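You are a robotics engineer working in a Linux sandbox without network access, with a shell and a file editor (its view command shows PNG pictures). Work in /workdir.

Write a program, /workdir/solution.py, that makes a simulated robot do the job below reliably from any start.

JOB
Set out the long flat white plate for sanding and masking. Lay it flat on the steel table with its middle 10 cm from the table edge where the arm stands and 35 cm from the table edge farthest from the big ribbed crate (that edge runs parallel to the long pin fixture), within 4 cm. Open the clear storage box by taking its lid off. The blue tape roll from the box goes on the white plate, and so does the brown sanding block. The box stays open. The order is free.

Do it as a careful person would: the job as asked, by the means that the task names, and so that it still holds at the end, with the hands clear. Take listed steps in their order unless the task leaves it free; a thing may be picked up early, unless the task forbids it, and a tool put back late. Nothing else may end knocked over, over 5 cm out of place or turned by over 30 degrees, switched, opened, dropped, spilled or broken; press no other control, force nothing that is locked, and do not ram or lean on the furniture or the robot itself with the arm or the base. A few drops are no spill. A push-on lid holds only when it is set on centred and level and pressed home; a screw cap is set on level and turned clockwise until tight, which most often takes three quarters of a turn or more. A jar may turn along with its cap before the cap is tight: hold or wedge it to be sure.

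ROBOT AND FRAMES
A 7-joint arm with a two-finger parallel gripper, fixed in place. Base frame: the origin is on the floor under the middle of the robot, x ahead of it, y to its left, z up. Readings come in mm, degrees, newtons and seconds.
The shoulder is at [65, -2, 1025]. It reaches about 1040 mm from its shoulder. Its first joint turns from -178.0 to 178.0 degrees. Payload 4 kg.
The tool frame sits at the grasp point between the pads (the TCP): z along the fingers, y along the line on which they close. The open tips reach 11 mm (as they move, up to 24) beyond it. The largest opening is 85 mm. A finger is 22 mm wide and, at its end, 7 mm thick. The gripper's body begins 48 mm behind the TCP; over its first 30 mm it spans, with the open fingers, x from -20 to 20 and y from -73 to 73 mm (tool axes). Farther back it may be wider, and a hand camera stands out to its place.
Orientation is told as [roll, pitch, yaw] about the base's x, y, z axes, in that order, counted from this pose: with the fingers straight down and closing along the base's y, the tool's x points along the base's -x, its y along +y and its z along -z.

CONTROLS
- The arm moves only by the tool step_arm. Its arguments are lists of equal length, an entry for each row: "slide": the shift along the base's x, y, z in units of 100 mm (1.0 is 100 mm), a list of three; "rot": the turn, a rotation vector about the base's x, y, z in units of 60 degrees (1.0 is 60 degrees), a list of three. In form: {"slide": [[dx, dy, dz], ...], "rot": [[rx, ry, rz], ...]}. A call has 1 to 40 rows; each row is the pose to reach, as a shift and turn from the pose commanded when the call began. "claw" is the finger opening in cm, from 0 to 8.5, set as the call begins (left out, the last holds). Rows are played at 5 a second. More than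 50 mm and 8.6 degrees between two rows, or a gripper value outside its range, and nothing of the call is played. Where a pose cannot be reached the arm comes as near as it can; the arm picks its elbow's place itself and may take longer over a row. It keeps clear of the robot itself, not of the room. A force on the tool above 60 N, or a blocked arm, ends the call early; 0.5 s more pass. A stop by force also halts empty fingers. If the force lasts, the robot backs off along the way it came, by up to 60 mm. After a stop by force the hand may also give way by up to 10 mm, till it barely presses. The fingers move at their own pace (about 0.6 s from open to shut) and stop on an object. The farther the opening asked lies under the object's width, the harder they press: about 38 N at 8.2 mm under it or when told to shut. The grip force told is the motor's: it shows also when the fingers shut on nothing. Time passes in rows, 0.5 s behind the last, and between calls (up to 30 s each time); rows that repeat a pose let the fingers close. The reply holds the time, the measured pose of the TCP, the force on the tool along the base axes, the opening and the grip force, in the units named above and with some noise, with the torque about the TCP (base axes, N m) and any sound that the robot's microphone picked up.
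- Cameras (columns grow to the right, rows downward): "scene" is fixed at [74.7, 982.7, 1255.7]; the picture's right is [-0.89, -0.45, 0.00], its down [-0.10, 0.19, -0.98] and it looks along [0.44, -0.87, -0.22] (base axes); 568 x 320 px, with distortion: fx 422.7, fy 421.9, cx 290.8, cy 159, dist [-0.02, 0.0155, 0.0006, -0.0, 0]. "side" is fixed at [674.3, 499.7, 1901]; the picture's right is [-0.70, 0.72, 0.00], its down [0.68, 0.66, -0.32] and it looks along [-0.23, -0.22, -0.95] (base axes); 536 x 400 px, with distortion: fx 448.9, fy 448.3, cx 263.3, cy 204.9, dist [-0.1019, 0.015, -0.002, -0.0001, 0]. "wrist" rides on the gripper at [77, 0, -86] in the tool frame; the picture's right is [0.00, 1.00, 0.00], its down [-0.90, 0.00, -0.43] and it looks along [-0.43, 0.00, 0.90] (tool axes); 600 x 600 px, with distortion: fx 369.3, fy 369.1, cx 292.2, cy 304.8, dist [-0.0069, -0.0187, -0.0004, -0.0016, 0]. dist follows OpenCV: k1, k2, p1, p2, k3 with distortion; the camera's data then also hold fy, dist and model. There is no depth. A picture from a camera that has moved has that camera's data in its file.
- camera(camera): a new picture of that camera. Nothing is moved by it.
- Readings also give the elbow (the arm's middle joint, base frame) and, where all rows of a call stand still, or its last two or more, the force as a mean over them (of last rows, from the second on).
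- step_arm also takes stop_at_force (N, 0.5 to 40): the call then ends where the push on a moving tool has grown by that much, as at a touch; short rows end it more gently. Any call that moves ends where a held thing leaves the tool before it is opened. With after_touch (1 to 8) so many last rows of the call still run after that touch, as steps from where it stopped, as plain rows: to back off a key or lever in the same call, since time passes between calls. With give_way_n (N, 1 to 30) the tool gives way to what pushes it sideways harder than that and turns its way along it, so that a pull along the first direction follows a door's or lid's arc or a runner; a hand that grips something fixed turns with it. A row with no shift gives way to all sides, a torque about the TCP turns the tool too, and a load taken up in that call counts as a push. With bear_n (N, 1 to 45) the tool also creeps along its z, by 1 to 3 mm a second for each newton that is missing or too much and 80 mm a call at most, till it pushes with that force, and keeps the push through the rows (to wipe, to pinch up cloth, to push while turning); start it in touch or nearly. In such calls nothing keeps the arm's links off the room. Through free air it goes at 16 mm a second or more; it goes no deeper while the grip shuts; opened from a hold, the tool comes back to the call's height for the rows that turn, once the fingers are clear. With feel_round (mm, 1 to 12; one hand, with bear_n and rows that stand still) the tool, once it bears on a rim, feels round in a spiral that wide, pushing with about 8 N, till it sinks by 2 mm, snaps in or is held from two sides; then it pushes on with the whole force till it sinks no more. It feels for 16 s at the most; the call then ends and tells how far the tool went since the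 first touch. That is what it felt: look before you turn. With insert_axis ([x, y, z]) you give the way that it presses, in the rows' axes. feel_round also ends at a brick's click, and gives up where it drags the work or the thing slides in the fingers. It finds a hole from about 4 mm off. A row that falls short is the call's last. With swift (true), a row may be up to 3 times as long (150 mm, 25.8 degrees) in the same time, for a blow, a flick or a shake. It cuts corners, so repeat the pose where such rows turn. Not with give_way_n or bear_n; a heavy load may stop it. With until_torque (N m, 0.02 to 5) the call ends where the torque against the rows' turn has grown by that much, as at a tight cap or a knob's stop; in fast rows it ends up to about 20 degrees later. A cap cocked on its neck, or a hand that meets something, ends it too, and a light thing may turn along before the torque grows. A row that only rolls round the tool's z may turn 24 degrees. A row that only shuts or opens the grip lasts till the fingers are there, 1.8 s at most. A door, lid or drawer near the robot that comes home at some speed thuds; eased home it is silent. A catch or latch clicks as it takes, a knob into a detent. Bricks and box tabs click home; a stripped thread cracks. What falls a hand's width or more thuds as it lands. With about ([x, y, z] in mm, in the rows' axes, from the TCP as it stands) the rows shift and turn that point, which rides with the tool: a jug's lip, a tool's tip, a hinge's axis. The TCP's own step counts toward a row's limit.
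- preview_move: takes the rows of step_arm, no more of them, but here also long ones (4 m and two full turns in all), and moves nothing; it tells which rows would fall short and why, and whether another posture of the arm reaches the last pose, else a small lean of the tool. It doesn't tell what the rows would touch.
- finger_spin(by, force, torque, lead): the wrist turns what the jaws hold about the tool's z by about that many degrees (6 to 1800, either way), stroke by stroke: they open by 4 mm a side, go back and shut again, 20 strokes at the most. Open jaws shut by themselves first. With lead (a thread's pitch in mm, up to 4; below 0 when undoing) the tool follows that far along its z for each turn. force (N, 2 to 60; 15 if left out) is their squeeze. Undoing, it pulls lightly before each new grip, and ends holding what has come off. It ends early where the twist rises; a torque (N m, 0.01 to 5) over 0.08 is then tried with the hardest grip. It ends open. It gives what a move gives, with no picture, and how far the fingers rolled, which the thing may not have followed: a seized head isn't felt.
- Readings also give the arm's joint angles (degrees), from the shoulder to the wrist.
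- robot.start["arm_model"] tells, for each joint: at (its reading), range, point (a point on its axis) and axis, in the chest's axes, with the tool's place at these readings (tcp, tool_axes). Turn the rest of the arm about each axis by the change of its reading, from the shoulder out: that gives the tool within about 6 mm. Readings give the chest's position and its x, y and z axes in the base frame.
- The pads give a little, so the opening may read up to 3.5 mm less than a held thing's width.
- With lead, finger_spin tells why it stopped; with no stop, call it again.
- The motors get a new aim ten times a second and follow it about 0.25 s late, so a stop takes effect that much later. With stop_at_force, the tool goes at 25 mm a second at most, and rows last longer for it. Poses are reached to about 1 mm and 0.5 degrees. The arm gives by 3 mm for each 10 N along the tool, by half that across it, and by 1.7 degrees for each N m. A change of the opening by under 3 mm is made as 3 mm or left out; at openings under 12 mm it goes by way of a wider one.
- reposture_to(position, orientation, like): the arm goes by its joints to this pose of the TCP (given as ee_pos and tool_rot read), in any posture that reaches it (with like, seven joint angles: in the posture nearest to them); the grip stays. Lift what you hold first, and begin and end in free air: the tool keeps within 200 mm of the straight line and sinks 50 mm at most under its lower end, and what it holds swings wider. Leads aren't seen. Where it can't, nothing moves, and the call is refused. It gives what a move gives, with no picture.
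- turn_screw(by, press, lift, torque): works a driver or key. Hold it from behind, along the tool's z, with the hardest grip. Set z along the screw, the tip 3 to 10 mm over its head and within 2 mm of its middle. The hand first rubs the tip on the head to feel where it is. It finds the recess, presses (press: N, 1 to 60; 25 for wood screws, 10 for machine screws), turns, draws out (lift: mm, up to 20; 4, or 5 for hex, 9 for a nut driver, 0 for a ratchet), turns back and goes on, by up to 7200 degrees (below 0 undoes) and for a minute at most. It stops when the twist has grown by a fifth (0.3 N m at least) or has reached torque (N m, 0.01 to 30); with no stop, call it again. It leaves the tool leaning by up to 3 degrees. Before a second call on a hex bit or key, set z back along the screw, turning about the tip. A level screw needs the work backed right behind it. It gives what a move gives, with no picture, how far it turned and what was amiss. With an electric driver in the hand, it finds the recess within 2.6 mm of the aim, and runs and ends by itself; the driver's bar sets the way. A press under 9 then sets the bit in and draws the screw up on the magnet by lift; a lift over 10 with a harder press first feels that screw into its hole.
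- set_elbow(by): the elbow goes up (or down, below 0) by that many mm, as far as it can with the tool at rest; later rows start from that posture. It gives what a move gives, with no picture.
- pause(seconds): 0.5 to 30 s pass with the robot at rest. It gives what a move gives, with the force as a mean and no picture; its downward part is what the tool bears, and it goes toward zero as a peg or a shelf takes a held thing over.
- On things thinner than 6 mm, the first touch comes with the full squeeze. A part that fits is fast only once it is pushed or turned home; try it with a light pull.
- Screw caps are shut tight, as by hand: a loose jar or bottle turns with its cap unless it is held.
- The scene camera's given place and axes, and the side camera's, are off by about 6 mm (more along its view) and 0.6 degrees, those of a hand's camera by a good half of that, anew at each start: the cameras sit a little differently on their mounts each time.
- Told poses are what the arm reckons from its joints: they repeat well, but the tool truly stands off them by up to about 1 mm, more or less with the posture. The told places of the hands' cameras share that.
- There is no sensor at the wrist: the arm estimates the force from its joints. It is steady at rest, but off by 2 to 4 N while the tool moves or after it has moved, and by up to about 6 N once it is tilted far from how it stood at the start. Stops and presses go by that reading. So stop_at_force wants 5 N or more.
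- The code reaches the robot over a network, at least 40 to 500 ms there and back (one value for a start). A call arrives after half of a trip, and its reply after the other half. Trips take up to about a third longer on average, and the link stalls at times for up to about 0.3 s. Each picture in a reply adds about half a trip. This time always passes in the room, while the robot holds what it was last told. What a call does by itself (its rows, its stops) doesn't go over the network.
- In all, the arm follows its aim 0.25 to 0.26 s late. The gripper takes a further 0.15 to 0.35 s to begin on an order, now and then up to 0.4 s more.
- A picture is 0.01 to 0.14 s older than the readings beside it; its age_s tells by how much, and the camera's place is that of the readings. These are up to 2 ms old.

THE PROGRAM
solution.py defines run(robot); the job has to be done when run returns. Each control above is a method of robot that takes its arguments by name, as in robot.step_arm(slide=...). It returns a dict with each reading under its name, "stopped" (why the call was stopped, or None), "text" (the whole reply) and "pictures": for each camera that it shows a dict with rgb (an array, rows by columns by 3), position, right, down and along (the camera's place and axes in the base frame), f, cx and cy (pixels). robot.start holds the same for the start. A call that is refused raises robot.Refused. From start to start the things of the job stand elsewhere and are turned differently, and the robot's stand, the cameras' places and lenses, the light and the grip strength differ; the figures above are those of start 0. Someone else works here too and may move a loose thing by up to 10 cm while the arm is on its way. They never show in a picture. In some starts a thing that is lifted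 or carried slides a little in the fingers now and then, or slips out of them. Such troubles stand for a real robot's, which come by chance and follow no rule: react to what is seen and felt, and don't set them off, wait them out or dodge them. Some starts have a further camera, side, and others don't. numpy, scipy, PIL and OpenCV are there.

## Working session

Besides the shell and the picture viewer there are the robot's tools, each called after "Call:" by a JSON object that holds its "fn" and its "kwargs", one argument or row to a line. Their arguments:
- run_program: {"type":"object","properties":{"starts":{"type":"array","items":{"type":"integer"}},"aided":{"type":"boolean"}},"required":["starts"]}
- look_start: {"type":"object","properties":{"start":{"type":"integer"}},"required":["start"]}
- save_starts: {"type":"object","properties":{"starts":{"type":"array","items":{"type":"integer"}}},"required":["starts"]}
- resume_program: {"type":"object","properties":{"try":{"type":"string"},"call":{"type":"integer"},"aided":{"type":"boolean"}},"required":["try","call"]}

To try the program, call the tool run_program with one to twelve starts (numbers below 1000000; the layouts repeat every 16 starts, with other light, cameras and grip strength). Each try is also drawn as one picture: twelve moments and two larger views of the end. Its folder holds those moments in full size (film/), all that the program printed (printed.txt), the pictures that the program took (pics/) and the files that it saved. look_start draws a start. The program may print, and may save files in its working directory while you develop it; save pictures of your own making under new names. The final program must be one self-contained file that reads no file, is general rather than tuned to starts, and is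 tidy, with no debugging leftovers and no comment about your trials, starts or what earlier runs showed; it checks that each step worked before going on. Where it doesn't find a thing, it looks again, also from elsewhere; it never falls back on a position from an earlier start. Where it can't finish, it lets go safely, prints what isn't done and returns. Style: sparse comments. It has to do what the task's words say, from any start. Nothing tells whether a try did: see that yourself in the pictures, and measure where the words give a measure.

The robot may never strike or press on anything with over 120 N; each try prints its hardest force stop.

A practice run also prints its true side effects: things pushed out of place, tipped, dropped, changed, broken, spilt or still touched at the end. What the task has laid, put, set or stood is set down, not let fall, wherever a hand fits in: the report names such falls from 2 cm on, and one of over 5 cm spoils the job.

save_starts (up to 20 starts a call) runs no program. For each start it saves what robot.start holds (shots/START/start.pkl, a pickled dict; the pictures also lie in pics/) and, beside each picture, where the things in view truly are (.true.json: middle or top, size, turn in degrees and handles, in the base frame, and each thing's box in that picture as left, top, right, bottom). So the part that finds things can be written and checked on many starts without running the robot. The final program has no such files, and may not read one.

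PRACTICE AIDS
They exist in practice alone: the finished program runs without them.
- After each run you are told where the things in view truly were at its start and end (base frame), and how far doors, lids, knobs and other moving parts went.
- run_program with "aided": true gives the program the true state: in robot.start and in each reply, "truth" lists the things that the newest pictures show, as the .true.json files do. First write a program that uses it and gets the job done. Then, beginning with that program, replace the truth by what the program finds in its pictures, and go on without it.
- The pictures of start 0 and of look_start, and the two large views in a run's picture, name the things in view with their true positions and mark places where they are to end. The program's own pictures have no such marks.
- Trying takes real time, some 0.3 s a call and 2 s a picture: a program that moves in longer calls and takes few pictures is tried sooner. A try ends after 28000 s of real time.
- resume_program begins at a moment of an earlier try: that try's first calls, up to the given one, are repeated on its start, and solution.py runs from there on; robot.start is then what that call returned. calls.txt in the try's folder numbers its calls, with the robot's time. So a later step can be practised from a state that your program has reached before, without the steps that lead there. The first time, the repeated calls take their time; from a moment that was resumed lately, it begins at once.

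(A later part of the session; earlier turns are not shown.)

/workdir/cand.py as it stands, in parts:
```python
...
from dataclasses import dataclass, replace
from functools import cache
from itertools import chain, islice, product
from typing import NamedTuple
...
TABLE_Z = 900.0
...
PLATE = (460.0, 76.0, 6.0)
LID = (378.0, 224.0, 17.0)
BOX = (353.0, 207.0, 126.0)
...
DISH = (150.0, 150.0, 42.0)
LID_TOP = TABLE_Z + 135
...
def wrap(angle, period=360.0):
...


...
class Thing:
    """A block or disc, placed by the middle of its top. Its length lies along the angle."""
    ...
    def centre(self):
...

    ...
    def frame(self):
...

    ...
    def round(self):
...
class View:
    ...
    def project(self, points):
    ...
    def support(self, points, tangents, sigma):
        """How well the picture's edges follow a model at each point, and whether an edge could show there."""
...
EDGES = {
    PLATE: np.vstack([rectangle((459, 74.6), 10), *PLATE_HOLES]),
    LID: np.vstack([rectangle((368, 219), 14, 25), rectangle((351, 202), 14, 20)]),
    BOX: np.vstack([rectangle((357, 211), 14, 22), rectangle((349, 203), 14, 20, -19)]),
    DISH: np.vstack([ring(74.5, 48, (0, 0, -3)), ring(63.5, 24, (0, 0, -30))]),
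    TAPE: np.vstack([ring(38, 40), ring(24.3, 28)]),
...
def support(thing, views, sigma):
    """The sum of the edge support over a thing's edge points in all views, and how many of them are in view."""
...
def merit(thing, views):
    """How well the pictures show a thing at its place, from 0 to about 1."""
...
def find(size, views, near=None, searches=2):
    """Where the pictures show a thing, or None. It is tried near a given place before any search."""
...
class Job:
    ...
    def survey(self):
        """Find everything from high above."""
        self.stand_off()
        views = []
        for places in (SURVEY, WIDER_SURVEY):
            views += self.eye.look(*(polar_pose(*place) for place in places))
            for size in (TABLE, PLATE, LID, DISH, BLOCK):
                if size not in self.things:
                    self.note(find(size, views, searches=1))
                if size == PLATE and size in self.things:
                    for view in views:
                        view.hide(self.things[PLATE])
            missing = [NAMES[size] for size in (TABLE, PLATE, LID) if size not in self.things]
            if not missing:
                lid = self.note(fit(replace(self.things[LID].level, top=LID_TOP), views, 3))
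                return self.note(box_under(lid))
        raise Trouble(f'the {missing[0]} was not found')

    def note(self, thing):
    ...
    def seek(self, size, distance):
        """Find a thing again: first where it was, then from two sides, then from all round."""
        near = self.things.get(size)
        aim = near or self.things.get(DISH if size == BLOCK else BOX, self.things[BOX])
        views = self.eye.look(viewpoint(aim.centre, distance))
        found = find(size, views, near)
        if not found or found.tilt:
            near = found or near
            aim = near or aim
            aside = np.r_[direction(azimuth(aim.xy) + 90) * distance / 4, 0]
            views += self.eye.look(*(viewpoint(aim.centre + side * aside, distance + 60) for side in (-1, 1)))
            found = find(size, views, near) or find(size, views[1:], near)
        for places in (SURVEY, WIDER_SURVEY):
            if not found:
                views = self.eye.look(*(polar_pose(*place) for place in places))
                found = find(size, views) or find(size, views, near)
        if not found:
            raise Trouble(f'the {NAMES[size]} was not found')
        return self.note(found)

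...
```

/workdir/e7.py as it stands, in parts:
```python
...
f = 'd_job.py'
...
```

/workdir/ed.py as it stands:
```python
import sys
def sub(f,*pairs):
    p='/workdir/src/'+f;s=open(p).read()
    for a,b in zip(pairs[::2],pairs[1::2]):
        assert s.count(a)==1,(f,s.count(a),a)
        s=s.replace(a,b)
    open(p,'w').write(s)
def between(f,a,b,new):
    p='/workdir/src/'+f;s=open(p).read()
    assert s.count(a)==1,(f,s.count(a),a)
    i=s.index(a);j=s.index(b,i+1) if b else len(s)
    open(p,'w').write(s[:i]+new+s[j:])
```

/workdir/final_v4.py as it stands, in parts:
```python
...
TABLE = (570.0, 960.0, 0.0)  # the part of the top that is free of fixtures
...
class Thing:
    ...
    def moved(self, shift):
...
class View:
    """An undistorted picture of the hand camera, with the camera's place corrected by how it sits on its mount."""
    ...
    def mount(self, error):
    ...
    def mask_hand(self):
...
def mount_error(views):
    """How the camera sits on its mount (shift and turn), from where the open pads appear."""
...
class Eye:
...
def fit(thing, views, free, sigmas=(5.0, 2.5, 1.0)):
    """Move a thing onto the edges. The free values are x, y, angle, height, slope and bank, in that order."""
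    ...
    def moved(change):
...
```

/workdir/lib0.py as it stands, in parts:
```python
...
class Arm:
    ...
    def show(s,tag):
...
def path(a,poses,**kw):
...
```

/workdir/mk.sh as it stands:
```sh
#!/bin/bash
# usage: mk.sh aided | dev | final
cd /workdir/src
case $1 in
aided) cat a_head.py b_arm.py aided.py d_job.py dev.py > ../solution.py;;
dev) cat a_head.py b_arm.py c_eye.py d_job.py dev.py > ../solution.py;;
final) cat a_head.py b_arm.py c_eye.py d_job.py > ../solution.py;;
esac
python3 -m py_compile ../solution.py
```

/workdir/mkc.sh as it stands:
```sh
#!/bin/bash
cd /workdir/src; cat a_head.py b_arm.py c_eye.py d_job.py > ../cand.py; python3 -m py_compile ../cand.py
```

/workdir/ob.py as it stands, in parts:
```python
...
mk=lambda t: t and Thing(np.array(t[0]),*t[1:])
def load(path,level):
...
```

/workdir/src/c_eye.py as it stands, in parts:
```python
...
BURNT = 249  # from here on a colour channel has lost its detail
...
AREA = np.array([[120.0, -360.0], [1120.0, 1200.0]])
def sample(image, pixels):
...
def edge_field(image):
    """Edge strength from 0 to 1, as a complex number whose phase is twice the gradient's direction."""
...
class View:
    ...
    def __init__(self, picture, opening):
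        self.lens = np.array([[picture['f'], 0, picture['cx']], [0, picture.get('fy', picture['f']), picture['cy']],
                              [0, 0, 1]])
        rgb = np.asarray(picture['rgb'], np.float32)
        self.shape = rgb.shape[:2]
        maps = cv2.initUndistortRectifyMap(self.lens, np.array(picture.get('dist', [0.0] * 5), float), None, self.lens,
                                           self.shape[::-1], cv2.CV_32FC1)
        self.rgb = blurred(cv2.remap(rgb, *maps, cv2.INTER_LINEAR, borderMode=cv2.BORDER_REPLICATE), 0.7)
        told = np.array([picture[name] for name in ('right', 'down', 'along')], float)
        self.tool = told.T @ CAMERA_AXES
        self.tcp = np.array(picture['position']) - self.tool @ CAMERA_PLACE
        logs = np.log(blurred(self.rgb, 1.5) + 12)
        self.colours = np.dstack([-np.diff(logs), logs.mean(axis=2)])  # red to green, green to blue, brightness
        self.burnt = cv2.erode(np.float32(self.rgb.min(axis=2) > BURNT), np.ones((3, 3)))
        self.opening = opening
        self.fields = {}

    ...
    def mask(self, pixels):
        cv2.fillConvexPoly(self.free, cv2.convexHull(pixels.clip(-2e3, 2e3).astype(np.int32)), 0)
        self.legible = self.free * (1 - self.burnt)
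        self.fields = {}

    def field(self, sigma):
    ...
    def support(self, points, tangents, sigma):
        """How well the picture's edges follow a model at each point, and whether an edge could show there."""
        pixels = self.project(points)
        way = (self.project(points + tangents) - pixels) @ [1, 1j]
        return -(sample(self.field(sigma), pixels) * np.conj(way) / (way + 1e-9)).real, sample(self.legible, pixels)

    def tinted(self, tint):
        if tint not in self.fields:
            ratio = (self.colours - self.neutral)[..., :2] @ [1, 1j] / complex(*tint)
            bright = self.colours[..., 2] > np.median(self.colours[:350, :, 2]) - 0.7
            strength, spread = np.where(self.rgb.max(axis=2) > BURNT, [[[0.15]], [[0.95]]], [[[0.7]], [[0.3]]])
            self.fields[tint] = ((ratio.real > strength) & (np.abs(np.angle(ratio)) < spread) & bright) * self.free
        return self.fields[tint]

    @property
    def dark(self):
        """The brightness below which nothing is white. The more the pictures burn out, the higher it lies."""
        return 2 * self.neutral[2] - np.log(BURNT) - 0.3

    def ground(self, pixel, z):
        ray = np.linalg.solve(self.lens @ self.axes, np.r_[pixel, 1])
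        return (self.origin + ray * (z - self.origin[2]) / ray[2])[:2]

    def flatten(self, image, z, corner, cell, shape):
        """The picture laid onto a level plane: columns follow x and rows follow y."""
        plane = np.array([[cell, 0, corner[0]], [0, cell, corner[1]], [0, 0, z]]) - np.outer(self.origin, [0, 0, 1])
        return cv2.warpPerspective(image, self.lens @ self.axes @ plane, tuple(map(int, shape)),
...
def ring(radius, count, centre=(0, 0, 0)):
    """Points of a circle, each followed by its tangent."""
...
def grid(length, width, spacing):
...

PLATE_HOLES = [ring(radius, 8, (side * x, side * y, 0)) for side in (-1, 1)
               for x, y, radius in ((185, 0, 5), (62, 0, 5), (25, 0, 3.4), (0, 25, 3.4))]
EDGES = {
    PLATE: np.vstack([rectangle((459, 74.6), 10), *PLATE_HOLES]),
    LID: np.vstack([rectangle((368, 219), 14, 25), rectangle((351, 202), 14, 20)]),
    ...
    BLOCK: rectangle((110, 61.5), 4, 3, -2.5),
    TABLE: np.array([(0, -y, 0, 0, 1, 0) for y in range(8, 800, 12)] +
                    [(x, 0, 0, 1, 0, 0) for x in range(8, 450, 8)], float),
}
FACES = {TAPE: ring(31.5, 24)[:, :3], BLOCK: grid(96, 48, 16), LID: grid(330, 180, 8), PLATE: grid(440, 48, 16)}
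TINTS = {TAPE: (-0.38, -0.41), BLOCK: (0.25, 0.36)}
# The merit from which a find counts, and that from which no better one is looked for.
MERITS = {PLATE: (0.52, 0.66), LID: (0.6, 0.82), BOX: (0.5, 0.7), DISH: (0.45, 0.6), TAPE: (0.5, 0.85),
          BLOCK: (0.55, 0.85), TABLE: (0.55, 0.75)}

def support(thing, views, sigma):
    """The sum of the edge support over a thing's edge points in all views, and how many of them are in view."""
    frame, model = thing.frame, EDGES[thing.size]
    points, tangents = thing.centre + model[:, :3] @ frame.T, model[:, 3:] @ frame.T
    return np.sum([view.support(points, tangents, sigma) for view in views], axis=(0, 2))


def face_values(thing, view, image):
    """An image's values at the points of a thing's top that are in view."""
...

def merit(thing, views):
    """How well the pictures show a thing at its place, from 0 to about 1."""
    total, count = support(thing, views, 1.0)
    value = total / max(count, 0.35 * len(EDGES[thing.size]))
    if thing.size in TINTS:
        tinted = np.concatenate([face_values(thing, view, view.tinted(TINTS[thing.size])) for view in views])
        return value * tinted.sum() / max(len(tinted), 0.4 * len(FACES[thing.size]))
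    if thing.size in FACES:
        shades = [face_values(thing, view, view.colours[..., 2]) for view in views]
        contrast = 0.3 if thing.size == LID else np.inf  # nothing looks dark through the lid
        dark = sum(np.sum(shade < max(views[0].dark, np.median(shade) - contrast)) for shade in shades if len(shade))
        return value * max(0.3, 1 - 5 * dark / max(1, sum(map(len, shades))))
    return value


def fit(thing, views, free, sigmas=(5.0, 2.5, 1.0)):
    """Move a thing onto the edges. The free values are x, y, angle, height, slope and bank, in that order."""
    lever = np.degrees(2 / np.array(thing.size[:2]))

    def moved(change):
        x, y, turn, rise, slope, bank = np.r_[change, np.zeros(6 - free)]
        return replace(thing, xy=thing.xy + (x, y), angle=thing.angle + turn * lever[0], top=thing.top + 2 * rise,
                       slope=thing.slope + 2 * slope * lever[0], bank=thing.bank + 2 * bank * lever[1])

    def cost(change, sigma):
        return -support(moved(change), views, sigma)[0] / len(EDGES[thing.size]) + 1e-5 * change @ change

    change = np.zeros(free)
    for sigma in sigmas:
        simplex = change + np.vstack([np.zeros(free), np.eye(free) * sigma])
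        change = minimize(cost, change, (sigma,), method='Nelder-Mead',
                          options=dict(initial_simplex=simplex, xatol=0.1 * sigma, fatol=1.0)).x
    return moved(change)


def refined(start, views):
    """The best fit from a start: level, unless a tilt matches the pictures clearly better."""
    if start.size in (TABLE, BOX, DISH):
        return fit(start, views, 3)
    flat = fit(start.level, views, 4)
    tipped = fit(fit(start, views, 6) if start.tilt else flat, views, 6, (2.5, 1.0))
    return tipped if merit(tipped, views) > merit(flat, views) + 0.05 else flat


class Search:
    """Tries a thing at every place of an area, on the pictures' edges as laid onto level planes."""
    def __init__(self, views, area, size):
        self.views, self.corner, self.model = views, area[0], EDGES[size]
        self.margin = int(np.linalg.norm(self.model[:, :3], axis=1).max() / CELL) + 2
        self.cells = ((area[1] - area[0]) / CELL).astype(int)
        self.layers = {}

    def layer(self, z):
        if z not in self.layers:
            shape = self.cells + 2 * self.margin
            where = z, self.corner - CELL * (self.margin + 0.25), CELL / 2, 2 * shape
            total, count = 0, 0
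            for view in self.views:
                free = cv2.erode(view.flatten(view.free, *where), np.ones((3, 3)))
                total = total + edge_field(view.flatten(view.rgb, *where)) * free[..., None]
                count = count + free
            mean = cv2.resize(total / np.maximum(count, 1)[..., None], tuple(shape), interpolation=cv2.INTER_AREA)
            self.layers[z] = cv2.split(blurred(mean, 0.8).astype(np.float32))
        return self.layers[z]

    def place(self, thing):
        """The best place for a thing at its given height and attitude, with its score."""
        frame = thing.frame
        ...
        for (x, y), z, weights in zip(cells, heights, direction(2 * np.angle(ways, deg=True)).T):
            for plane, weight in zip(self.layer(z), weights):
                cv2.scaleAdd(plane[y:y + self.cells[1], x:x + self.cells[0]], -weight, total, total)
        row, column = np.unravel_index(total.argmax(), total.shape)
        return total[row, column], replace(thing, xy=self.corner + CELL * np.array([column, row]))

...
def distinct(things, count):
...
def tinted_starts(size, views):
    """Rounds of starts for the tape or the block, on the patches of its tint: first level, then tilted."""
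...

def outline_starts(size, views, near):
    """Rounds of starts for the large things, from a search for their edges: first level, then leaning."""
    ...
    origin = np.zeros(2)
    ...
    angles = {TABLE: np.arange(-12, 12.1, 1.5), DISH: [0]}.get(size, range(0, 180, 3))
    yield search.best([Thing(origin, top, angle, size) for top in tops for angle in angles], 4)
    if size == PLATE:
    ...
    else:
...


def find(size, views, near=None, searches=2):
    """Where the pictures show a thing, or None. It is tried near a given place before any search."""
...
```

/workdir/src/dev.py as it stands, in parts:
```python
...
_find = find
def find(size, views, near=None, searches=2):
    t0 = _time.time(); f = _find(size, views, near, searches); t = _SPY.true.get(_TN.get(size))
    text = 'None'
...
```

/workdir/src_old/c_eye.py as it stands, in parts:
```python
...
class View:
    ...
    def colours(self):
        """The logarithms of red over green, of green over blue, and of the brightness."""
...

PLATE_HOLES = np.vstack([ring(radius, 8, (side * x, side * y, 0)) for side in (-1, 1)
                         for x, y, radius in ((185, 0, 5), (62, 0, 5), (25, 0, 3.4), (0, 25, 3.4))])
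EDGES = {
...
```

```bash
cd /workdir && cat > o7.py <<'E'
import sys; A=sys.argv[1:]; sys.argv=['x','cand.py','0']
exec(open('ob.py').read().split("if __name__")[0])
from PIL import Image
rows=[]
for spec in A:
    s,level,k=spec.split(':')
    finds,views,g,sat=load(glob.glob('runs/*%s/rec.pkl'%s)[0],float(level)); f=finds[int(k)]; V=views(f); t=mk(f['found'])
    r=find(f['size'],V,mk(f['near']),f['searches'])
    print(spec,'true',t.centre.round(),round(merit(t,V),2),[np.round(support(t,[v],1.0)).tolist() for v in V])
    if r: print('  found',r.centre.round(),round(r.angle),round(r.tilt),round(merit(r,V),2),[np.round(support(r,[v],1.0)).tolist() for v in V])
    for v in V:
        im=v.rgb.astype(np.uint8).copy()
        for th,c in ((t,(0,170,0)),(r,(255,0,0))):
            if th:
                for q in v.project(th.centre+EDGES[th.size][::2,:3]@th.frame.T): cv2.circle(im,tuple(int(x) for x in q.clip(-9,999)),2,c,-1)
        rows.append(im)
W=Image.new('RGB',(1800,450*((len(rows)+3)//4)))
for i,im in enumerate(rows): W.paste(Image.fromarray(im).resize((450,450)),(i%4*450,i//4*450))
W.save('v/o7.png')
E
python3 o7.py 530007:250:0 530000:250:10 530000:250:20 530004:250:9 530004:250:19
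```

```text
530007:250:0 true [247. 951. 900.] 0.77 [[100.0, 110.0], [10.0, 15.0], [-3.0, 11.0], [23.0, 32.0]]
  found [ 246. 1030.  900.] 0 0 0.88 [[98.0, 103.0], [11.0, 15.0], [-1.0, 4.0], [21.0, 25.0]]
530000:250:10 true [628. 625. 918.] 0.41 [[23.0, 33.0]]
  found [597. 867. 933.] 3 36 0.94 [[83.0, 88.0]]
530000:250:20 true [628. 625. 918.] 0.15 [[9.0, 9.0]]
  found [617. 812. 987.] 1 39 0.94 [[83.0, 89.0]]
530004:250:9 true [ 643.   60. 1033.] 0.45 [[25.0, 24.0]]
  found [737.  22. 946.] 89 11 0.78 [[58.0, 69.0]]
530004:250:19 true [344. 551. 906.] 0.44 [[52.0, 103.0]]
  found [ 326.  606. 1058.] 90 0 0.66 [[43.0, 64.0]]
```

View /workdir/v/o7.png

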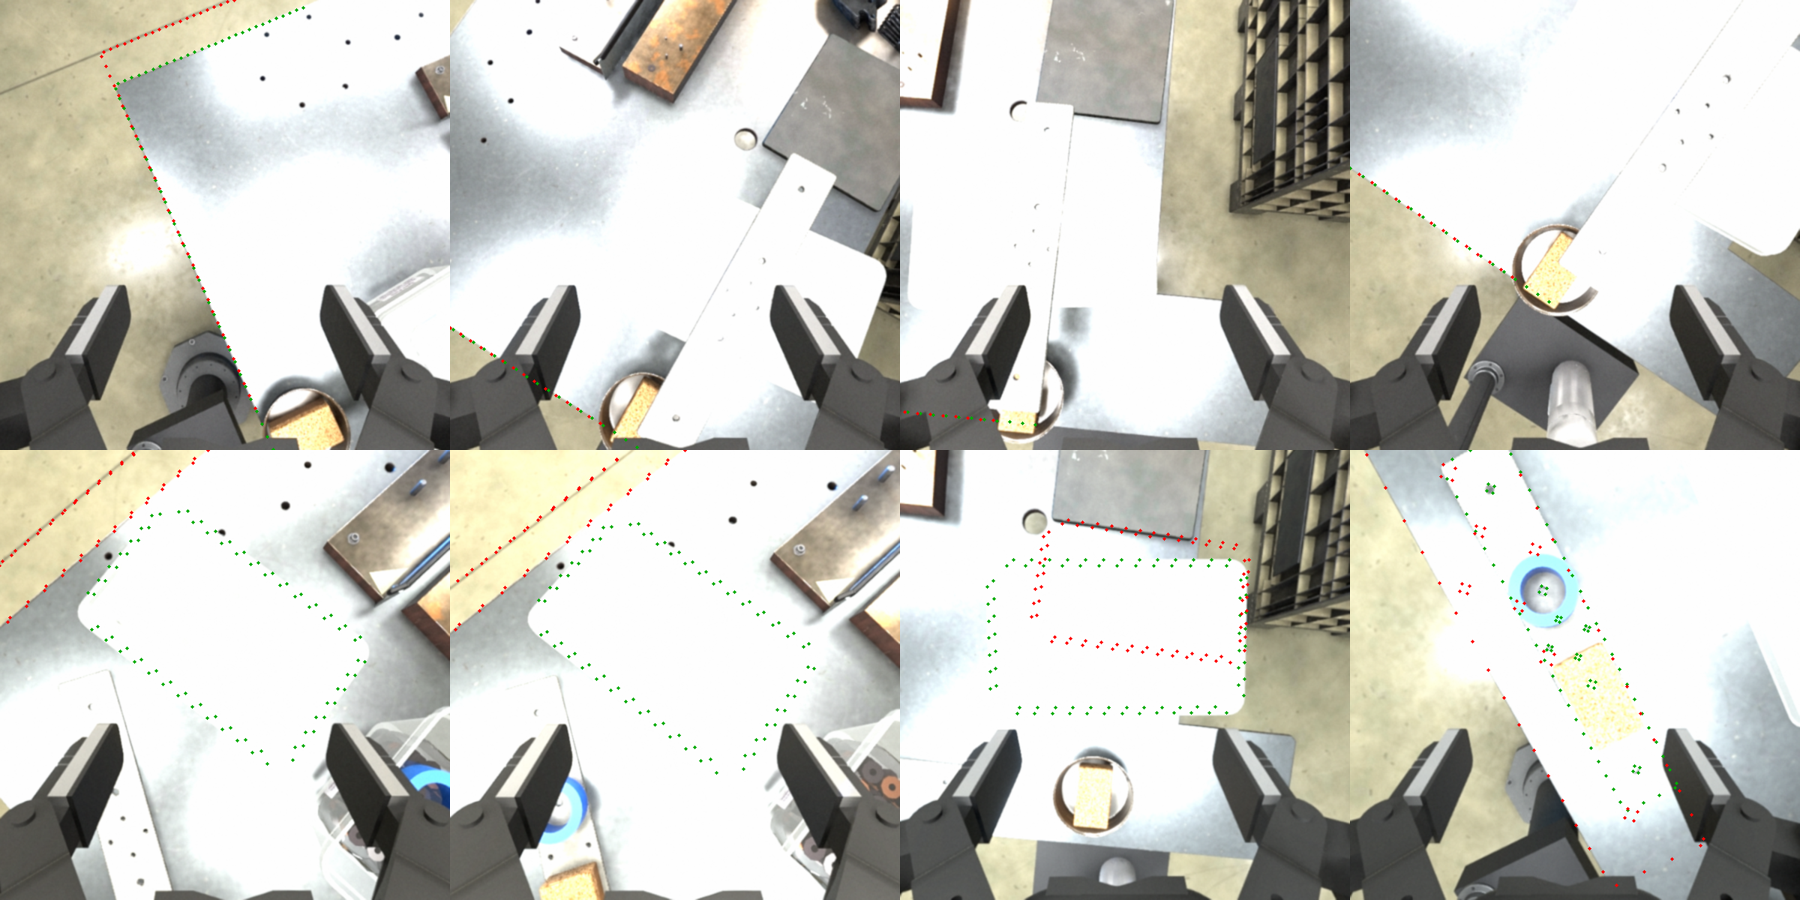

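```bash
cd /workdir && cat > o8.py <<'E'
import sys,glob,json,os
os.environ['OMP_NUM_THREADS']=os.environ['OPENBLAS_NUM_THREADS']='1'
from multiprocessing import Pool
from PIL import Image
exec(open(sys.argv[1]).read()); cv2.setNumThreads(1)
LEVEL=float(sys.argv[2]); STEP=int(sys.argv[3])
def surveys():
    out={}
    for d in sorted(glob.glob('runs/*_start*')):
        ps=sorted(glob.glob(d+'/pics/[0-9][0-9][0-9]_wrist.png'))[1:5]
        if int(d[5:8])>=37 and len(ps)==4:
            js=[json.load(open(p[:-3]+'json')) for p in ps]
            if min(j['position'][2] for j in js)>1350 and js[0]['position'][1]>500: out[int(d.split('start')[1])]=ps
    return out
def loadv(ps,level):
    pics=[dict(json.load(open(p[:-3]+'json')),rgb=np.array(Image.open(p).convert('RGB'),np.float32)) for p in ps]
    g=level/np.median([p['rgb'][:400].mean(axis=2) for p in pics[:4]]) if level else 1
    rng=np.random.default_rng(0)
    if abs(g-1)>.02:
        for p in pics: p['rgb']=np.clip(np.minimum(p['rgb']*g,255)+rng.normal(0,1.2,(600,600,1)),0,255).round()
    vs=[View(p,85.) for p in pics]
    e=mount_error(vs[:4]); n=np.median([v.colours[:300,:,:3 if 'BURNT' in globals() else 2] for v in vs[:4]],axis=(0,1,2))
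    for v in vs: v.mount(e); v.mask_hand(); v.neutral=n
    return vs
def one(a):
    n,ps=a; V=loadv(ps,LEVEL); t=find(TABLE,V,searches=1)
    if not t: return n,n%16,None,0,0,0
    others=[fit(t.moved(np.array([0,dy,0])),V,3,(2.5,1.0)) for dy in range(-100,201,10)]
    others=[o for o in others if np.linalg.norm(o.xy-t.xy)>25]
    o=max(others,key=lambda o:merit(o,V))
    return n,n%16,t.xy.round().tolist(),round(merit(t,V),2),round(o.xy[1]-t.xy[1]),round(merit(o,V),2)
if __name__=='__main__':
    with Pool(2) as P: res=P.map(one,list(surveys().items())[::STEP],1)
    print(len(res),'merit',np.percentile([r[3] for r in res],[0,5,50]))
    for r in sorted(res,key=lambda r:r[3]-r[5])[:12]: print(*r)
    import collections; L=collections.defaultdict(list)
    for r in res: L[r[1]].append(r[2] or [0,0])
    print({k:np.ptp(v,axis=0).tolist() for k,v in sorted(L.items())})
E
time python3 o8.py final_v4.py 0 1
```

```text
97 merit [0.83  0.908 1.   ]
530007 7 [247.0, 951.0] 0.83 79 0.87
327 7 [241.0, 952.0] 0.84 79 0.86
410007 7 [242.0, 951.0] 0.95 77 0.94
8327 7 [241.0, 950.0] 0.94 76 0.92
547847 7 [239.0, 953.0] 0.96 73 0.93
7206 6 [245.0, 850.0] 0.94 138 0.9
981323 11 [242.0, 849.0] 0.96 139 0.92
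6085 5 [292.0, 899.0] 1.0 107 0.96
325605 5 [293.0, 902.0] 1.0 102 0.96
520005 5 [291.0, 908.0] 0.91 106 0.87
520010 10 [292.0, 897.0] 1.01 106 0.97
769097 9 [242.0, 947.0] 0.97 70 0.92
{0: [4.0, 7.0], 1: [3.0, 6.0], 2: [6.0, 7.0], 3: [6.0, 11.0], 4: [4.0, 10.0], 5: [4.0, 11.0], 6: [4.0, 2.0], 7: [8.0, 78.0], 8: [4.0, 8.0], 9: [2.0, 6.0], 10: [4.0, 7.0], 11: [4.0, 9.0], 12: [3.0, 8.0], 13: [3.0, 2.0], 14: [4.0, 9.0], 15: [6.0, 4.0]}
real	5m20.293s
user	8m42.105s
sys	1m35.527s
```

```bash
cd /workdir && cat > e22.py <<'E'
from ed import *
f='c_eye.py'
sub(f,"""    TABLE: np.array([(0, -y, 0, 0, 1, 0) for y in range(8, 800, 12)] +
                    [(x, 0, 0, 1, 0, 0) for x in range(8, 450, 8)], float),
""","""    # Beyond the corner the tangents lie crosswise, so that a line which runs on, as floor joints do, counts against it.
    TABLE: np.array([(0, -y, 0, 0, 1, 0) for y in (*range(8, 72, 4), *range(72, 800, 12))] +
                    [(x, 0, 0, x > 0, x < 0, 0) for x in range(-196, 450, 8)], float),
""",
"TABLE: (0.55, 0.75)","TABLE: (0.5, 0.7)",
"""    @property
    def dark(self):
        \"\"\"The brightness below which nothing is white. The more the pictures burn out, the higher it lies.\"\"\"
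        return 2 * self.neutral[2] - np.log(BURNT) - 0.3
""","""    @cached_property
    def pale(self):
        \"\"\"Where a white thing could be. The brighter the pictures, the nearer it has to come to burning out.\"\"\"
        return np.float32(self.rgb.min(axis=2) > 0.8 * np.exp(2 * self.neutral[2]) / 255 - 12)
""",
"""    if thing.size in FACES:
        shades = [face_values(thing, view, view.colours[..., 2]) for view in views]
        contrast = 0.3 if thing.size == LID else np.inf  # nothing looks dark through the lid
        dark = sum(np.sum(shade < max(views[0].dark, np.median(shade) - contrast)) for shade in shades if len(shade))
""","""    if thing.size in PALE:
        pale = np.concatenate([face_values(thing, view, view.pale) for view in views])
        value *= min(1, 2 * pale.sum() / max(len(pale), 1))
    if thing.size == LID:  # nothing looks dark through it
        shades = [face_values(thing, view, view.colours[..., 2]) for view in views]
        dark = sum(np.sum(shade < np.median(shade) - 0.3) for shade in shades if len(shade))
""",
"""TINTS = {""","""PALE = (PLATE, LID)
TINTS = {""",
"""        self.layers = {}
""","""        self.layers = {}
        # For a pale thing, glare may hide an edge, and there is none where nothing is pale.
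        self.odds = [(0.3 * view.burnt + cv2.dilate(view.pale, np.ones((7, 7))) - 1) * (size in PALE) for view in views]
""",
"""            for view in self.views:
                free = cv2.erode(view.flatten(view.free, *where), np.ones((3, 3)))
                total = total + edge_field(view.flatten(view.rgb, *where)) * free[..., None]
""","""            for view, odds in zip(self.views, self.odds):
                free = cv2.erode(view.flatten(view.free, *where), np.ones((3, 3)))
                planes = np.dstack([edge_field(view.flatten(view.rgb, *where)), view.flatten(odds, *where)])
                total = total + planes * free[..., None]
""",
"""            for plane, weight in zip(self.layer(z), weights):
                cv2.scaleAdd(plane[y:y + self.cells[1], x:x + self.cells[0]], -weight, total, total)
""","""            for plane, weight in zip(self.layer(z), (*-weights, 1)):
                cv2.scaleAdd(plane[y:y + self.cells[1], x:x + self.cells[0]], weight, total, total)
""")
sub('a_head.py','import cache\n','import cache, cached_property\n')
E
python3 e22.py; ./mkc.sh; python3 o8.py cand.py 0 4; cat > o9.py <<'E'
"""rank of the true candidate in the survey search"""
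import sys; A=sys.argv[1:]; sys.argv=['x',A[0],A[1]]
exec(open('ob.py').read().split("if __name__")[0])
def job(path):
    finds,views,g,sat=load(path,LEVEL); out=[]
    for f in finds[1:3]:
        V=views(f); t=mk(f['found']); size=t.size; S=Search(V,AREA,size)
        hits=sorted((S.place(Thing(np.zeros(2),top,a,size)) for top in (TABLE_Z+size[2],LID_TOP+(6 if size==PLATE else 0)) for a in range(0,180,3)),key=lambda h:-h[0])
        D=distinct([h[1] for h in hits],200)
        rank=next((i for i,h in enumerate(D) if np.linalg.norm(h.centre-t.centre)<16 and abs(wrap(h.angle-t.angle,180))<4),None)
        out.append((rank,round(merit(t,V),2),D[0].centre.round().astype(int).tolist(),D[0].angle))
    return path[14:20],out
with Pool(2) as P:
    for r in P.map(job,sorted(glob.glob('runs/*/rec.pkl')),1): print(*r)
E
python3 o9.py cand.py 250
```

```text
25 merit [0.81  0.842 0.87 ]
324 4 [239.0, 895.0] 0.85 101 0.68
325605 5 [292.0, 902.0] 0.89 -40 0.72
410007 7 [241.0, 950.0] 0.81 70 0.64
410013 13 [240.0, 899.0] 0.89 -33 0.71
520010 10 [291.0, 896.0] 0.89 -41 0.71
150013 13 [238.0, 900.0] 0.86 102 0.67
520001 1 [243.0, 900.0] 0.86 112 0.66
530005 5 [294.0, 900.0] 0.88 113 0.68
70000 0 [241.0, 846.0] 0.85 143 0.64
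92242 2 [240.0, 904.0] 0.87 103 0.66
10 10 [291.0, 898.0] 0.9 104 0.69
6085 5 [291.0, 899.0] 0.89 105 0.67
{0: [0.0, 2.0], 1: [2.0, 6.0], 2: [4.0, 3.0], 4: [0.0, 0.0], 5: [3.0, 3.0], 7: [0.0, 0.0], 8: [1.0, 6.0], 9: [0.0, 0.0], 10: [0.0, 2.0], 11: [0.0, 0.0], 12: [0.0, 0.0], 13: [2.0, 1.0], 15: [4.0, 1.0]}
530000 [(0, np.float64(0.64), [624, 208, 1041], 0), (0, np.float64(0.8), [640, 212, 1035], 96)]
530001 [(40, np.float64(0.54), [640, 232, 1041], 0), (0, np.float64(0.73), [640, 236, 1035], 96)]
530002 [(0, np.float64(0.58), [620, 284, 1041], 0), (4, np.float64(0.69), [680, 236, 917], 96)]
530003 [(0, np.float64(0.63), [664, 180, 1041], 0), (2, np.float64(0.99), [428, 220, 917], 0)]
530004 [(0, np.float64(0.59), [624, 56, 1041], 0), (2, np.float64(0.76), [700, 16, 917], 99)]
530005 [(0, np.float64(0.71), [648, 128, 1041], 0), (2, np.float64(0.51), [484, 184, 917], 0)]
530006 [(0, np.float64(0.67), [628, 120, 1041], 0), (3, np.float64(0.53), [436, 128, 917], 0)]
530007 [(0, np.float64(0.62), [576, 176, 1041], 0), (3, np.float64(0.64), [616, 156, 917], 93)]
530008 [(0, np.float64(0.71), [676, 60, 1041], 0), (1, np.float64(0.82), [768, 20, 917], 96)]
530009 [(0, np.float64(0.58), [624, 256, 1041], 0), (0, np.float64(0.69), [644, 260, 1035], 96)]
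```

```bash
cd /workdir && cat > e23.py <<'E'
from ed import *
f='c_eye.py'
sub(f,'''def merit(thing, views):
    """How well the pictures show a thing at its place, from 0 to about 1."""
    total, count = support(thing, views, 1.0)
    value = total / max(count, 0.35 * len(EDGES[thing.size]))
''','''def merit(thing, views, share=0.35):
    """How well the pictures show a thing at its place, from 0 to about 1, if that share of its edges has to show."""
    total, count = support(thing, views, 1.0)
    value = total / max(count, share * len(EDGES[thing.size]))
''',
'''def outline_starts(size, views, near):''','''def outline_starts(size, views, near, floor):''',
'''    yield search.best([Thing(origin, top, angle, size) for top in tops for angle in angles], 4)''',
'''    yield search.best([Thing(origin, top, angle, size) for top in tops if top > floor for angle in angles], 4)''')
between(f,'def find(',None,'''def find(size, views, *guesses, searches=2, floor=TABLE_Z):
    """Where the pictures show a thing, no lower than the floor, or None. Guesses are tried before any search."""
    enough, certain = MERITS[size]
    guesses = [guess for guess in guesses if guess]
    near = guesses[-1] if guesses else None
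    rounds = tinted_starts(size, views) if size in TINTS else outline_starts(size, views, near, floor)
    best, highest, strongest = None, 0, 0
    for index, starts in enumerate(chain(([guess] for guess in guesses), islice(rounds, searches))):
        for thing in (refined(start, views) for start in starts):
            value = merit(thing, views, 0.1 if index < len(guesses) else 0.35)
            evidence = (value - 0.35) * support(thing, views, 1.0)[1]
            if value > enough and evidence > strongest and thing.bottom > floor - 15:
                best, highest, strongest = thing, value, evidence
        if highest > certain:
            break
    return best


def vague(thing, views):
    """Whether a find needs views from other sides: it is tilted, or glare hides much of it."""
    return thing.tilt or support(thing, views, 1.0)[1] < 0.5 * len(EDGES[thing.size])


''')
f='d_job.py'
sub(f,"self.note(find(size, views, searches=1))","self.note(find(size, views, searches=1, floor=LID_TOP - LID[2] if size == LID else TABLE_Z))",
"""        if not found or found.tilt:
            near = found or near
            aim = near or aim
""","""        if not found or vague(found, views):
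            guesses, aim = (near, found), found or aim
""",
"""            found = find(size, views, near) or find(size, views[1:], near)
""","""            found = find(size, views, *guesses) or find(size, views[1:], *guesses)
""")
sub('dev.py','def find(size, views, near=None, searches=2):','def find(size, views, *a, **k):','_find(size, views, near, searches)','_find(size, views, *a, **k)')
E
python3 e23.py; ./mkc.sh; tail -5 src/c_eye.py | cat -A | tail -4
python3 - <<'E'
s=open('/workdir/ob.py').read()
s=s.replace("r=find(f['size'],V,mk(f['near']),f['searches'])","r=find(f['size'],V,mk(f['near']),searches=f['searches'],**(dict(floor=LID_TOP-LID[2]) if 'vague' in globals() and f['where']=='survey' and f['size']==LID else {}))")
open('/workdir/ob.py','w').write(s)
E
V=1 timeout 570 python3 ob.py cand.py 250 lid,plate 530000,530001,530003,530004,530005,530007
```

```text
    """Whether a find needs views from other sides: it is tilted, or glare hides much of it."""$
    return thing.tilt or support(thing, views, 1.0)[1] < 0.5 * len(EDGES[thing.size])$
$
$
[('530000', np.float64(1.78), np.float64(0.38)), ('530001', np.float64(1.71), np.float64(0.39)), ('530003', np.float64(1.69), np.float64(0.39)), ('530004', np.float64(1.64), np.float64(0.38)), ('530005', np.float64(1.65), np.float64(0.36)), ('530007', np.float64(1.75), np.float64(0.4))]
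lid seek hi {'near': 1, 'WRONG': 4, 'ok': 1} true merit [0.4  0.56] t 14.1
lid seek lo {'WRONG': 4, 'none': 4, 'ok': 4} true merit [0.13 0.3 ] t 15.4
lid survey hi {'none': 2, 'WRONG': 1, 'ok': 1, 'near': 2} true merit [0.51 0.74] t 3.4
plate close_in hi {'ok': 8} true merit [0.72 0.77] t 0.2
plate close_in lo {'ok': 4} true merit [0.92 0.94] t 0.3
plate seek hi {'ok': 3, 'WRONG': 5} true merit [0.48 0.52] t 9.3
plate seek lo {'ok': 18, 'WRONG': 1} true merit [0.5  0.65] t 5.0
plate survey hi {'ok': 6} true merit [0.54 0.62] t 5.6
plate transfer hi {'ok': 8} true merit [0.67 0.72] t 0.2
plate transfer lo {'ok': 4} true merit [0.8  0.82] t 0.3
530000 2 lid survey hi none 0.8 None None None
530000 9 lid seek hi near 0.69 0.68 [-0. -1. 13.] 3
530000 10 lid seek lo WRONG 0.41 0.86 [-121.  -61.   72.] 45
530000 20 lid seek lo none 0.15 None None None
530001 2 lid survey hi WRONG 0.73 0.61 [28.  1. 11.] 0
530001 5 plate seek hi WRONG 0.48 0.83 [-209.    4.   30.] 56
530001 8 plate seek hi WRONG 0.51 0.75 [-98. -54. -55.] 22
530001 16 lid seek hi WRONG 0.45 0.63 [  5. -75.  43.] 41
530001 17 lid seek lo none 0.32 None None None
530001 30 lid seek lo none 0.34 None None None
530003 2 lid survey hi none 0.99 None None None
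530003 5 plate seek hi WRONG 0.52 0.97 [106. 292. -41.] 50
530003 9 lid seek hi WRONG 0.67 0.88 [127. -19. -97.] 52
530003 10 lid seek lo WRONG 0.27 0.72 [-148.  -77.   61.] 36
530004 9 lid seek hi WRONG 0.45 0.71 [ 62. -75. -60.] 24
530005 2 lid survey hi near 0.51 0.81 [-12.  -3.   4.] 0
530005 8 plate seek hi WRONG 0.61 0.63 [-68. -44.   8.] 25
530005 15 plate seek lo WRONG 0.8 0.71 [ 8.  9. 18.] 19
530005 24 lid seek lo none 0.19 None None None
530007 2 lid survey hi near 0.64 0.62 [-4. 12. -6.] 0
530007 5 plate seek hi WRONG 0.49 0.58 [-153.   -2.   32.] 48
530007 9 lid seek hi WRONG 0.4 0.71 [  28. -118.  -31.] 43
530007 10 lid seek lo WRONG 0.27 0.66 [-127.  -46.   49.] 22
530007 20 lid seek lo WRONG 0.13 0.61 [ 82. 132.  -9.] 0
```

```bash
cd /workdir && cat > e24.py <<'E'
from ed import *
f='c_eye.py'
sub(f,"""        self.legible = self.free * (1 - self.burnt)
""","",
"""        \"\"\"How well the picture's edges follow a model at each point, and whether an edge could show there.\"\"\"
""","""        \"\"\"How well the picture's edges follow a model at each point, whether that is in view, and whether in glare.\"\"\"
""",
"""        return -(sample(self.field(sigma), pixels) * np.conj(way) / (way + 1e-9)).real, sample(self.legible, pixels)
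""","""        match = -(sample(self.field(sigma), pixels) * np.conj(way) / (way + 1e-9)).real
        free = sample(self.free, pixels)
        return match, free, free * sample(self.burnt, pixels)
""",
'''    """The sum of the edge support over a thing's edge points in all views, and how many of them are in view."""
''','''    """The shares of a thing's edges that are matched, in view and in glare, each summed over the views."""
''',
"""for view in views], axis=(0, 2))
""","""for view in views], axis=(0, 2)) / len(model)


def dazzling(thing, views):
    _, seen, burnt = support(thing, views, 1.0)
    return burnt > 0.3 * seen
""",
'''    total, count = support(thing, views, 1.0)
    value = total / max(count, share * len(EDGES[thing.size]))
''','''    matched, seen, burnt = support(thing, views, 1.0)
    value = matched / max(seen if thing.tilt else seen - burnt, share)  # only level faces mirror the lamps
''',
"""        return -support(moved(change), views, sigma)[0] / len(EDGES[thing.size]) + 1e-5 * change @ change
""","""        return support(moved(change), views, sigma) @ [-1, 0, -0.35] + 1e-5 * change @ change
""",
"""    if start.size in (TABLE, BOX, DISH):
        return fit""","""    if start.size in (TABLE, BOX, DISH) or not start.tilt and dazzling(start, views):
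        return fit""",
"""            evidence = (value - 0.35) * support(thing, views, 1.0)[1]
""","""            evidence = (value - 0.35) * support(thing, views, 1.0)[1]
""")
between(f,'def vague(',None,'')
sub('d_job.py',"vague(found, views)","found.tilt or dazzling(found, views)")
E
python3 e24.py; ./mkc.sh; V=1 timeout 570 python3 ob.py cand.py 250 lid,plate 530000,530001,530003,530004,530005,530007
```

```text
[('530000', np.float64(1.78), np.float64(0.38)), ('530001', np.float64(1.71), np.float64(0.39)), ('530003', np.float64(1.69), np.float64(0.39)), ('530004', np.float64(1.64), np.float64(0.38)), ('530005', np.float64(1.65), np.float64(0.36)), ('530007', np.float64(1.75), np.float64(0.4))]
lid seek hi {'ok': 6} true merit [0.4  0.56] t 3.0
lid seek lo {'ok': 12} true merit [0.13 0.3 ] t 4.7
lid survey hi {'WRONG': 3, 'near': 1, 'ok': 2} true merit [0.14 0.7 ] t 4.4
plate close_in hi {'ok': 8} true merit [0.72 0.77] t 0.2
plate close_in lo {'ok': 4} true merit [0.92 0.94] t 0.3
plate seek hi {'near': 4, 'WRONG': 1, 'ok': 2, 'none': 1} true merit [0.48 0.52] t 8.9
plate seek lo {'ok': 5, 'near': 4, 'WRONG': 10} true merit [0.5  0.65] t 4.0
plate survey hi {'near': 3, 'WRONG': 3} true merit [0.54 0.62] t 5.1
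plate transfer hi {'ok': 8} true merit [0.67 0.72] t 0.2
plate transfer lo {'ok': 4} true merit [0.8  0.82] t 0.3
530000 1 plate survey hi near 0.64 0.69 [14.  0.  0.] 0
530000 2 lid survey hi WRONG 0.8 0.77 [  30.  -27. -118.] 0
530000 5 plate seek hi near 0.52 0.57 [ 7.  1. 11.] 0
530001 1 plate survey hi WRONG 0.54 0.65 [27. -2.  1.] 0
530001 2 lid survey hi WRONG 0.14 0.67 [  26.  -18. -108.] 0
530001 5 plate seek hi near 0.48 0.54 [-17.   1.   1.] 0
530001 8 plate seek hi WRONG 0.51 0.62 [ -82.  -44. -135.] 0
530001 11 plate seek lo near 0.68 0.62 [-12. -11.  -7.] 0
530001 12 plate seek lo WRONG 0.75 0.71 [  8.  14. -23.] 0
530001 15 plate seek lo near 0.65 0.69 [ -4.   8. -13.] 0
530003 1 plate survey hi near 0.63 0.67 [17.  0. -3.] 0
530003 2 lid survey hi near 0.99 0.94 [-4.  4.  6.] 0
530003 5 plate seek hi near 0.52 0.57 [-16.   1.   2.] 0
530003 8 plate seek lo near 0.59 0.67 [ -2. -13.   2.] 0
530004 1 plate survey hi WRONG 0.59 0.83 [ -38.  -58. -135.] 0
530004 8 plate seek lo WRONG 0.57 0.67 [-64.  -7.   1.] 0
530004 19 plate seek lo WRONG 0.51 0.54 [-64. -11.   0.] 0
530005 1 plate survey hi near 0.71 0.73 [12.  0. -1.] 0
530005 2 lid survey hi WRONG 0.51 0.85 [  36.  -29. -118.] 0
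530005 5 plate seek hi near 0.57 0.61 [-16.  -0.   1.] 0
530005 8 plate seek hi none 0.61 None None None
530005 11 plate seek lo WRONG 0.66 0.72 [-159.   65.  -26.] 0
530005 12 plate seek lo WRONG 0.7 0.73 [  6.  12. -20.] 0
530005 15 plate seek lo WRONG 0.65 0.51 [ 11.  16. -14.] 0
530005 16 plate seek lo WRONG 0.72 0.8 [  7.  14. -20.] 0
530005 19 plate seek lo near 0.78 0.72 [ -1. -12.   1.] 0
530005 36 plate seek lo WRONG 0.56 0.53 [-65. -37.   0.] 0
530007 1 plate survey hi WRONG 0.62 0.76 [ 349.  110. -135.] 0
530007 8 plate seek lo WRONG 0.57 0.7 [-65. -32.   1.] 0
530007 19 plate seek lo WRONG 0.5 0.56 [-66. -30.   0.] 0
```

```bash
cd /workdir && sed -i "s/'vague' in globals/'dazzling' in globals/" ob.py && python3 - <<'E'
from ed import *
sub('c_eye.py',"@ [-1, 0, -0.35] + 1e-5","@ weights + 1e-5",
"""    lever = np.degrees(2 / np.array(thing.size[:2]))
""","""    lever = np.degrees(2 / np.array(thing.size[:2]))
    weights = [-1, 0, -0.25 if thing.size == LID else 0]  # glare hides the lid's inner edge before its outer one
""")
E
./mkc.sh; V=1 timeout 570 python3 ob.py cand.py 250 lid,plate 530000,530001,530003,530004,530005,530007
```

```text
[('530000', np.float64(1.78), np.float64(0.38)), ('530001', np.float64(1.71), np.float64(0.39)), ('530003', np.float64(1.69), np.float64(0.39)), ('530004', np.float64(1.64), np.float64(0.38)), ('530005', np.float64(1.65), np.float64(0.36)), ('530007', np.float64(1.75), np.float64(0.4))]
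lid seek hi {'ok': 5, 'WRONG': 1} true merit [0.4  0.56] t 6.4
lid seek lo {'ok': 12} true merit [0.13 0.3 ] t 5.4
lid survey hi {'ok': 3, 'near': 3} true merit [0.14 0.7 ] t 2.9
plate close_in hi {'ok': 8} true merit [0.72 0.77] t 0.3
plate close_in lo {'ok': 4} true merit [0.92 0.94] t 0.3
plate seek hi {'near': 2, 'WRONG': 3, 'ok': 1, 'none': 2} true merit [0.48 0.52] t 10.4
plate seek lo {'ok': 14, 'WRONG': 5} true merit [0.5  0.65] t 6.3
plate survey hi {'ok': 3, 'WRONG': 3} true merit [0.54 0.62] t 5.7
plate transfer hi {'ok': 8} true merit [0.67 0.72] t 0.3
plate transfer lo {'ok': 4} true merit [0.8  0.82] t 0.4
530000 5 plate seek hi near 0.52 0.61 [-13.   1.   5.] 0
530001 2 lid survey hi near 0.14 0.72 [-3. -2. 10.] 0
530001 5 plate seek hi WRONG 0.48 0.81 [-209.    4.   30.] 56
530001 8 plate seek hi WRONG 0.51 0.63 [ -82.  -44. -135.] 0
530001 16 lid seek hi WRONG 0.45 0.63 [  26. -119. -117.] 0
530003 1 plate survey hi WRONG 0.63 0.66 [-384.  170. -133.] 0
530003 2 lid survey hi near 0.99 0.93 [-4.  3.  6.] 0
530003 5 plate seek hi WRONG 0.52 0.72 [106. 292. -41.] 50
530003 8 plate seek lo WRONG 0.59 0.68 [-0. 72.  1.] 0
530004 1 plate survey hi WRONG 0.59 0.82 [ -42.  -59. -135.] 0
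530004 8 plate seek lo WRONG 0.57 0.66 [-64.  -0.   1.] 0
530004 19 plate seek lo WRONG 0.51 0.54 [-59. -14.  20.] 0
530005 2 lid survey hi near 0.51 0.74 [-11.  -3.   0.] 0
530005 5 plate seek hi near 0.57 0.62 [-16.  -0.   1.] 0
530005 8 plate seek hi none 0.61 None None None
530005 11 plate seek lo WRONG 0.66 0.71 [-159.   65.  -26.] 0
530007 1 plate survey hi WRONG 0.62 0.7 [ 359.  109. -135.] 0
530007 5 plate seek hi none 0.49 None None None
530007 8 plate seek lo WRONG 0.57 0.7 [-65. -33.   1.] 0
```

```bash
cd /workdir && python3 - <<'E'
from ed import *
sub('c_eye.py',"PLATE: grid(440, 48, 16)}","\n         PLATE: np.mean(PLATE_HOLES, axis=1)[:, :3]}",
"""    if thing.size in PALE:
        pale = np.concatenate([face_values(thing, view, view.pale) for view in views])
        value *= min(1, 2 * pale.sum() / max(len(pale), 1))
    if thing.size == LID:  # nothing looks dark through it
""","""    if thing.size == PLATE:  # its holes show even in glare
        blank = np.concatenate([face_values(thing, view, view.blank) for view in views])
        return value * (1 - blank.sum() / max(len(blank), 1))
    if thing.size == LID:  # nothing looks dark through it
        pale = np.concatenate([face_values(thing, view, view.pale) for view in views])
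        value *= min(1, 2 * pale.sum() / max(len(pale), 1))
""",
"""        self.opening = opening
""","""        self.blank = cv2.erode(self.burnt, np.ones((9, 9)))
        self.opening = opening
""",
"""            evidence = (value - 0.35) * support(thing, views, 1.0)[1]
""","""            evidence = (value - 0.35) * (support(thing, views, 1.0) @ [0, 1, -1])
""")
E
./mkc.sh; V=1 timeout 570 python3 ob.py cand.py 250 plate 530000,530001,530003,530004,530005,530007
```

```text
[('530000', np.float64(1.78), np.float64(0.38)), ('530001', np.float64(1.71), np.float64(0.39)), ('530003', np.float64(1.69), np.float64(0.39)), ('530004', np.float64(1.64), np.float64(0.38)), ('530005', np.float64(1.65), np.float64(0.36)), ('530007', np.float64(1.75), np.float64(0.4))]
plate close_in hi {'ok': 8} true merit [0.6  0.64] t 6.1
plate close_in lo {'ok': 4} true merit [0.92 0.94] t 0.3
plate seek hi {'ok': 4, 'WRONG': 1, 'none': 3} true merit [0.48 0.52] t 9.8
plate seek lo {'ok': 19} true merit [0.5  0.65] t 6.3
plate survey hi {'ok': 6} true merit [0.54 0.62] t 5.2
plate transfer hi {'ok': 8} true merit [0.56 0.6 ] t 0.2
plate transfer lo {'ok': 4} true merit [0.8  0.82] t 0.3
530001 5 plate seek hi WRONG 0.48 0.81 [-209.    4.   30.] 56
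530001 8 plate seek hi none 0.51 None None None
530005 8 plate seek hi none 0.61 None None None
530007 5 plate seek hi none 0.49 None None None
```

```bash
cd /workdir && python3 - <<'E'
from ed import *
sub('c_eye.py',"\n         PLATE: np.mean(PLATE_HOLES, axis=1)[:, :3]}","PLATE: PLATE_HOLES[:, :3]}",
"""PLATE_HOLES = [ring(radius, 8, (side * x, side * y, 0)) for side in (-1, 1)
               for x, y, radius in ((185, 0, 5), (62, 0, 5), (25, 0, 3.4), (0, 25, 3.4))]""",
"""PLATE_HOLES = np.vstack([ring(radius, 8, (side * x, side * y, 0)) for side in (-1, 1)
                         for x, y, radius in ((185, 0, 5), (62, 0, 5), (25, 0, 3.4), (0, 25, 3.4))])""",
"*PLATE_HOLES","PLATE_HOLES")
E
./mkc.sh; python3 o5.py cand.py 0,205,250 | grep -E 'plate|lid|table'; ./mk.sh dev
```

```text
lid seek hi              0.86 0.97 n0.01 | 0.65 0.84 n0.01 | 0.40 0.64 n0.01
lid seek lo              0.87 0.90 n0.01 | 0.33 0.79 n0.01 | 0.13 0.33 n0.01
lid survey hi            0.82 0.89 n0.01 | 0.43 0.77 n0.01 | 0.14 0.67 n0.01
plate close_in hi        0.81 0.85 n0.00 | 0.77 0.84 n0.00 | 0.67 0.77 n0.00
plate close_in lo        0.91 0.98 n0.00 | 0.93 0.98 n0.00 | 0.92 0.93 n0.00
plate seek hi            0.81 0.84 n0.01 | 0.63 0.74 n0.01 | 0.45 0.52 n0.01
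plate seek lo            0.70 0.90 n0.01 | 0.64 0.79 n0.01 | 0.50 0.65 n0.01
plate survey hi          0.79 0.84 n0.01 | 0.67 0.74 n0.01 | 0.54 0.62 n0.01
plate transfer hi        0.73 0.77 n0.00 | 0.74 0.77 n0.00 | 0.67 0.72 n0.00
plate transfer lo        0.71 0.81 n0.00 | 0.74 0.83 n0.00 | 0.77 0.81 n0.00
table survey lo          0.74 0.87 n0.01 | 0.73 0.83 n0.01 | 0.65 0.78 n0.01
```

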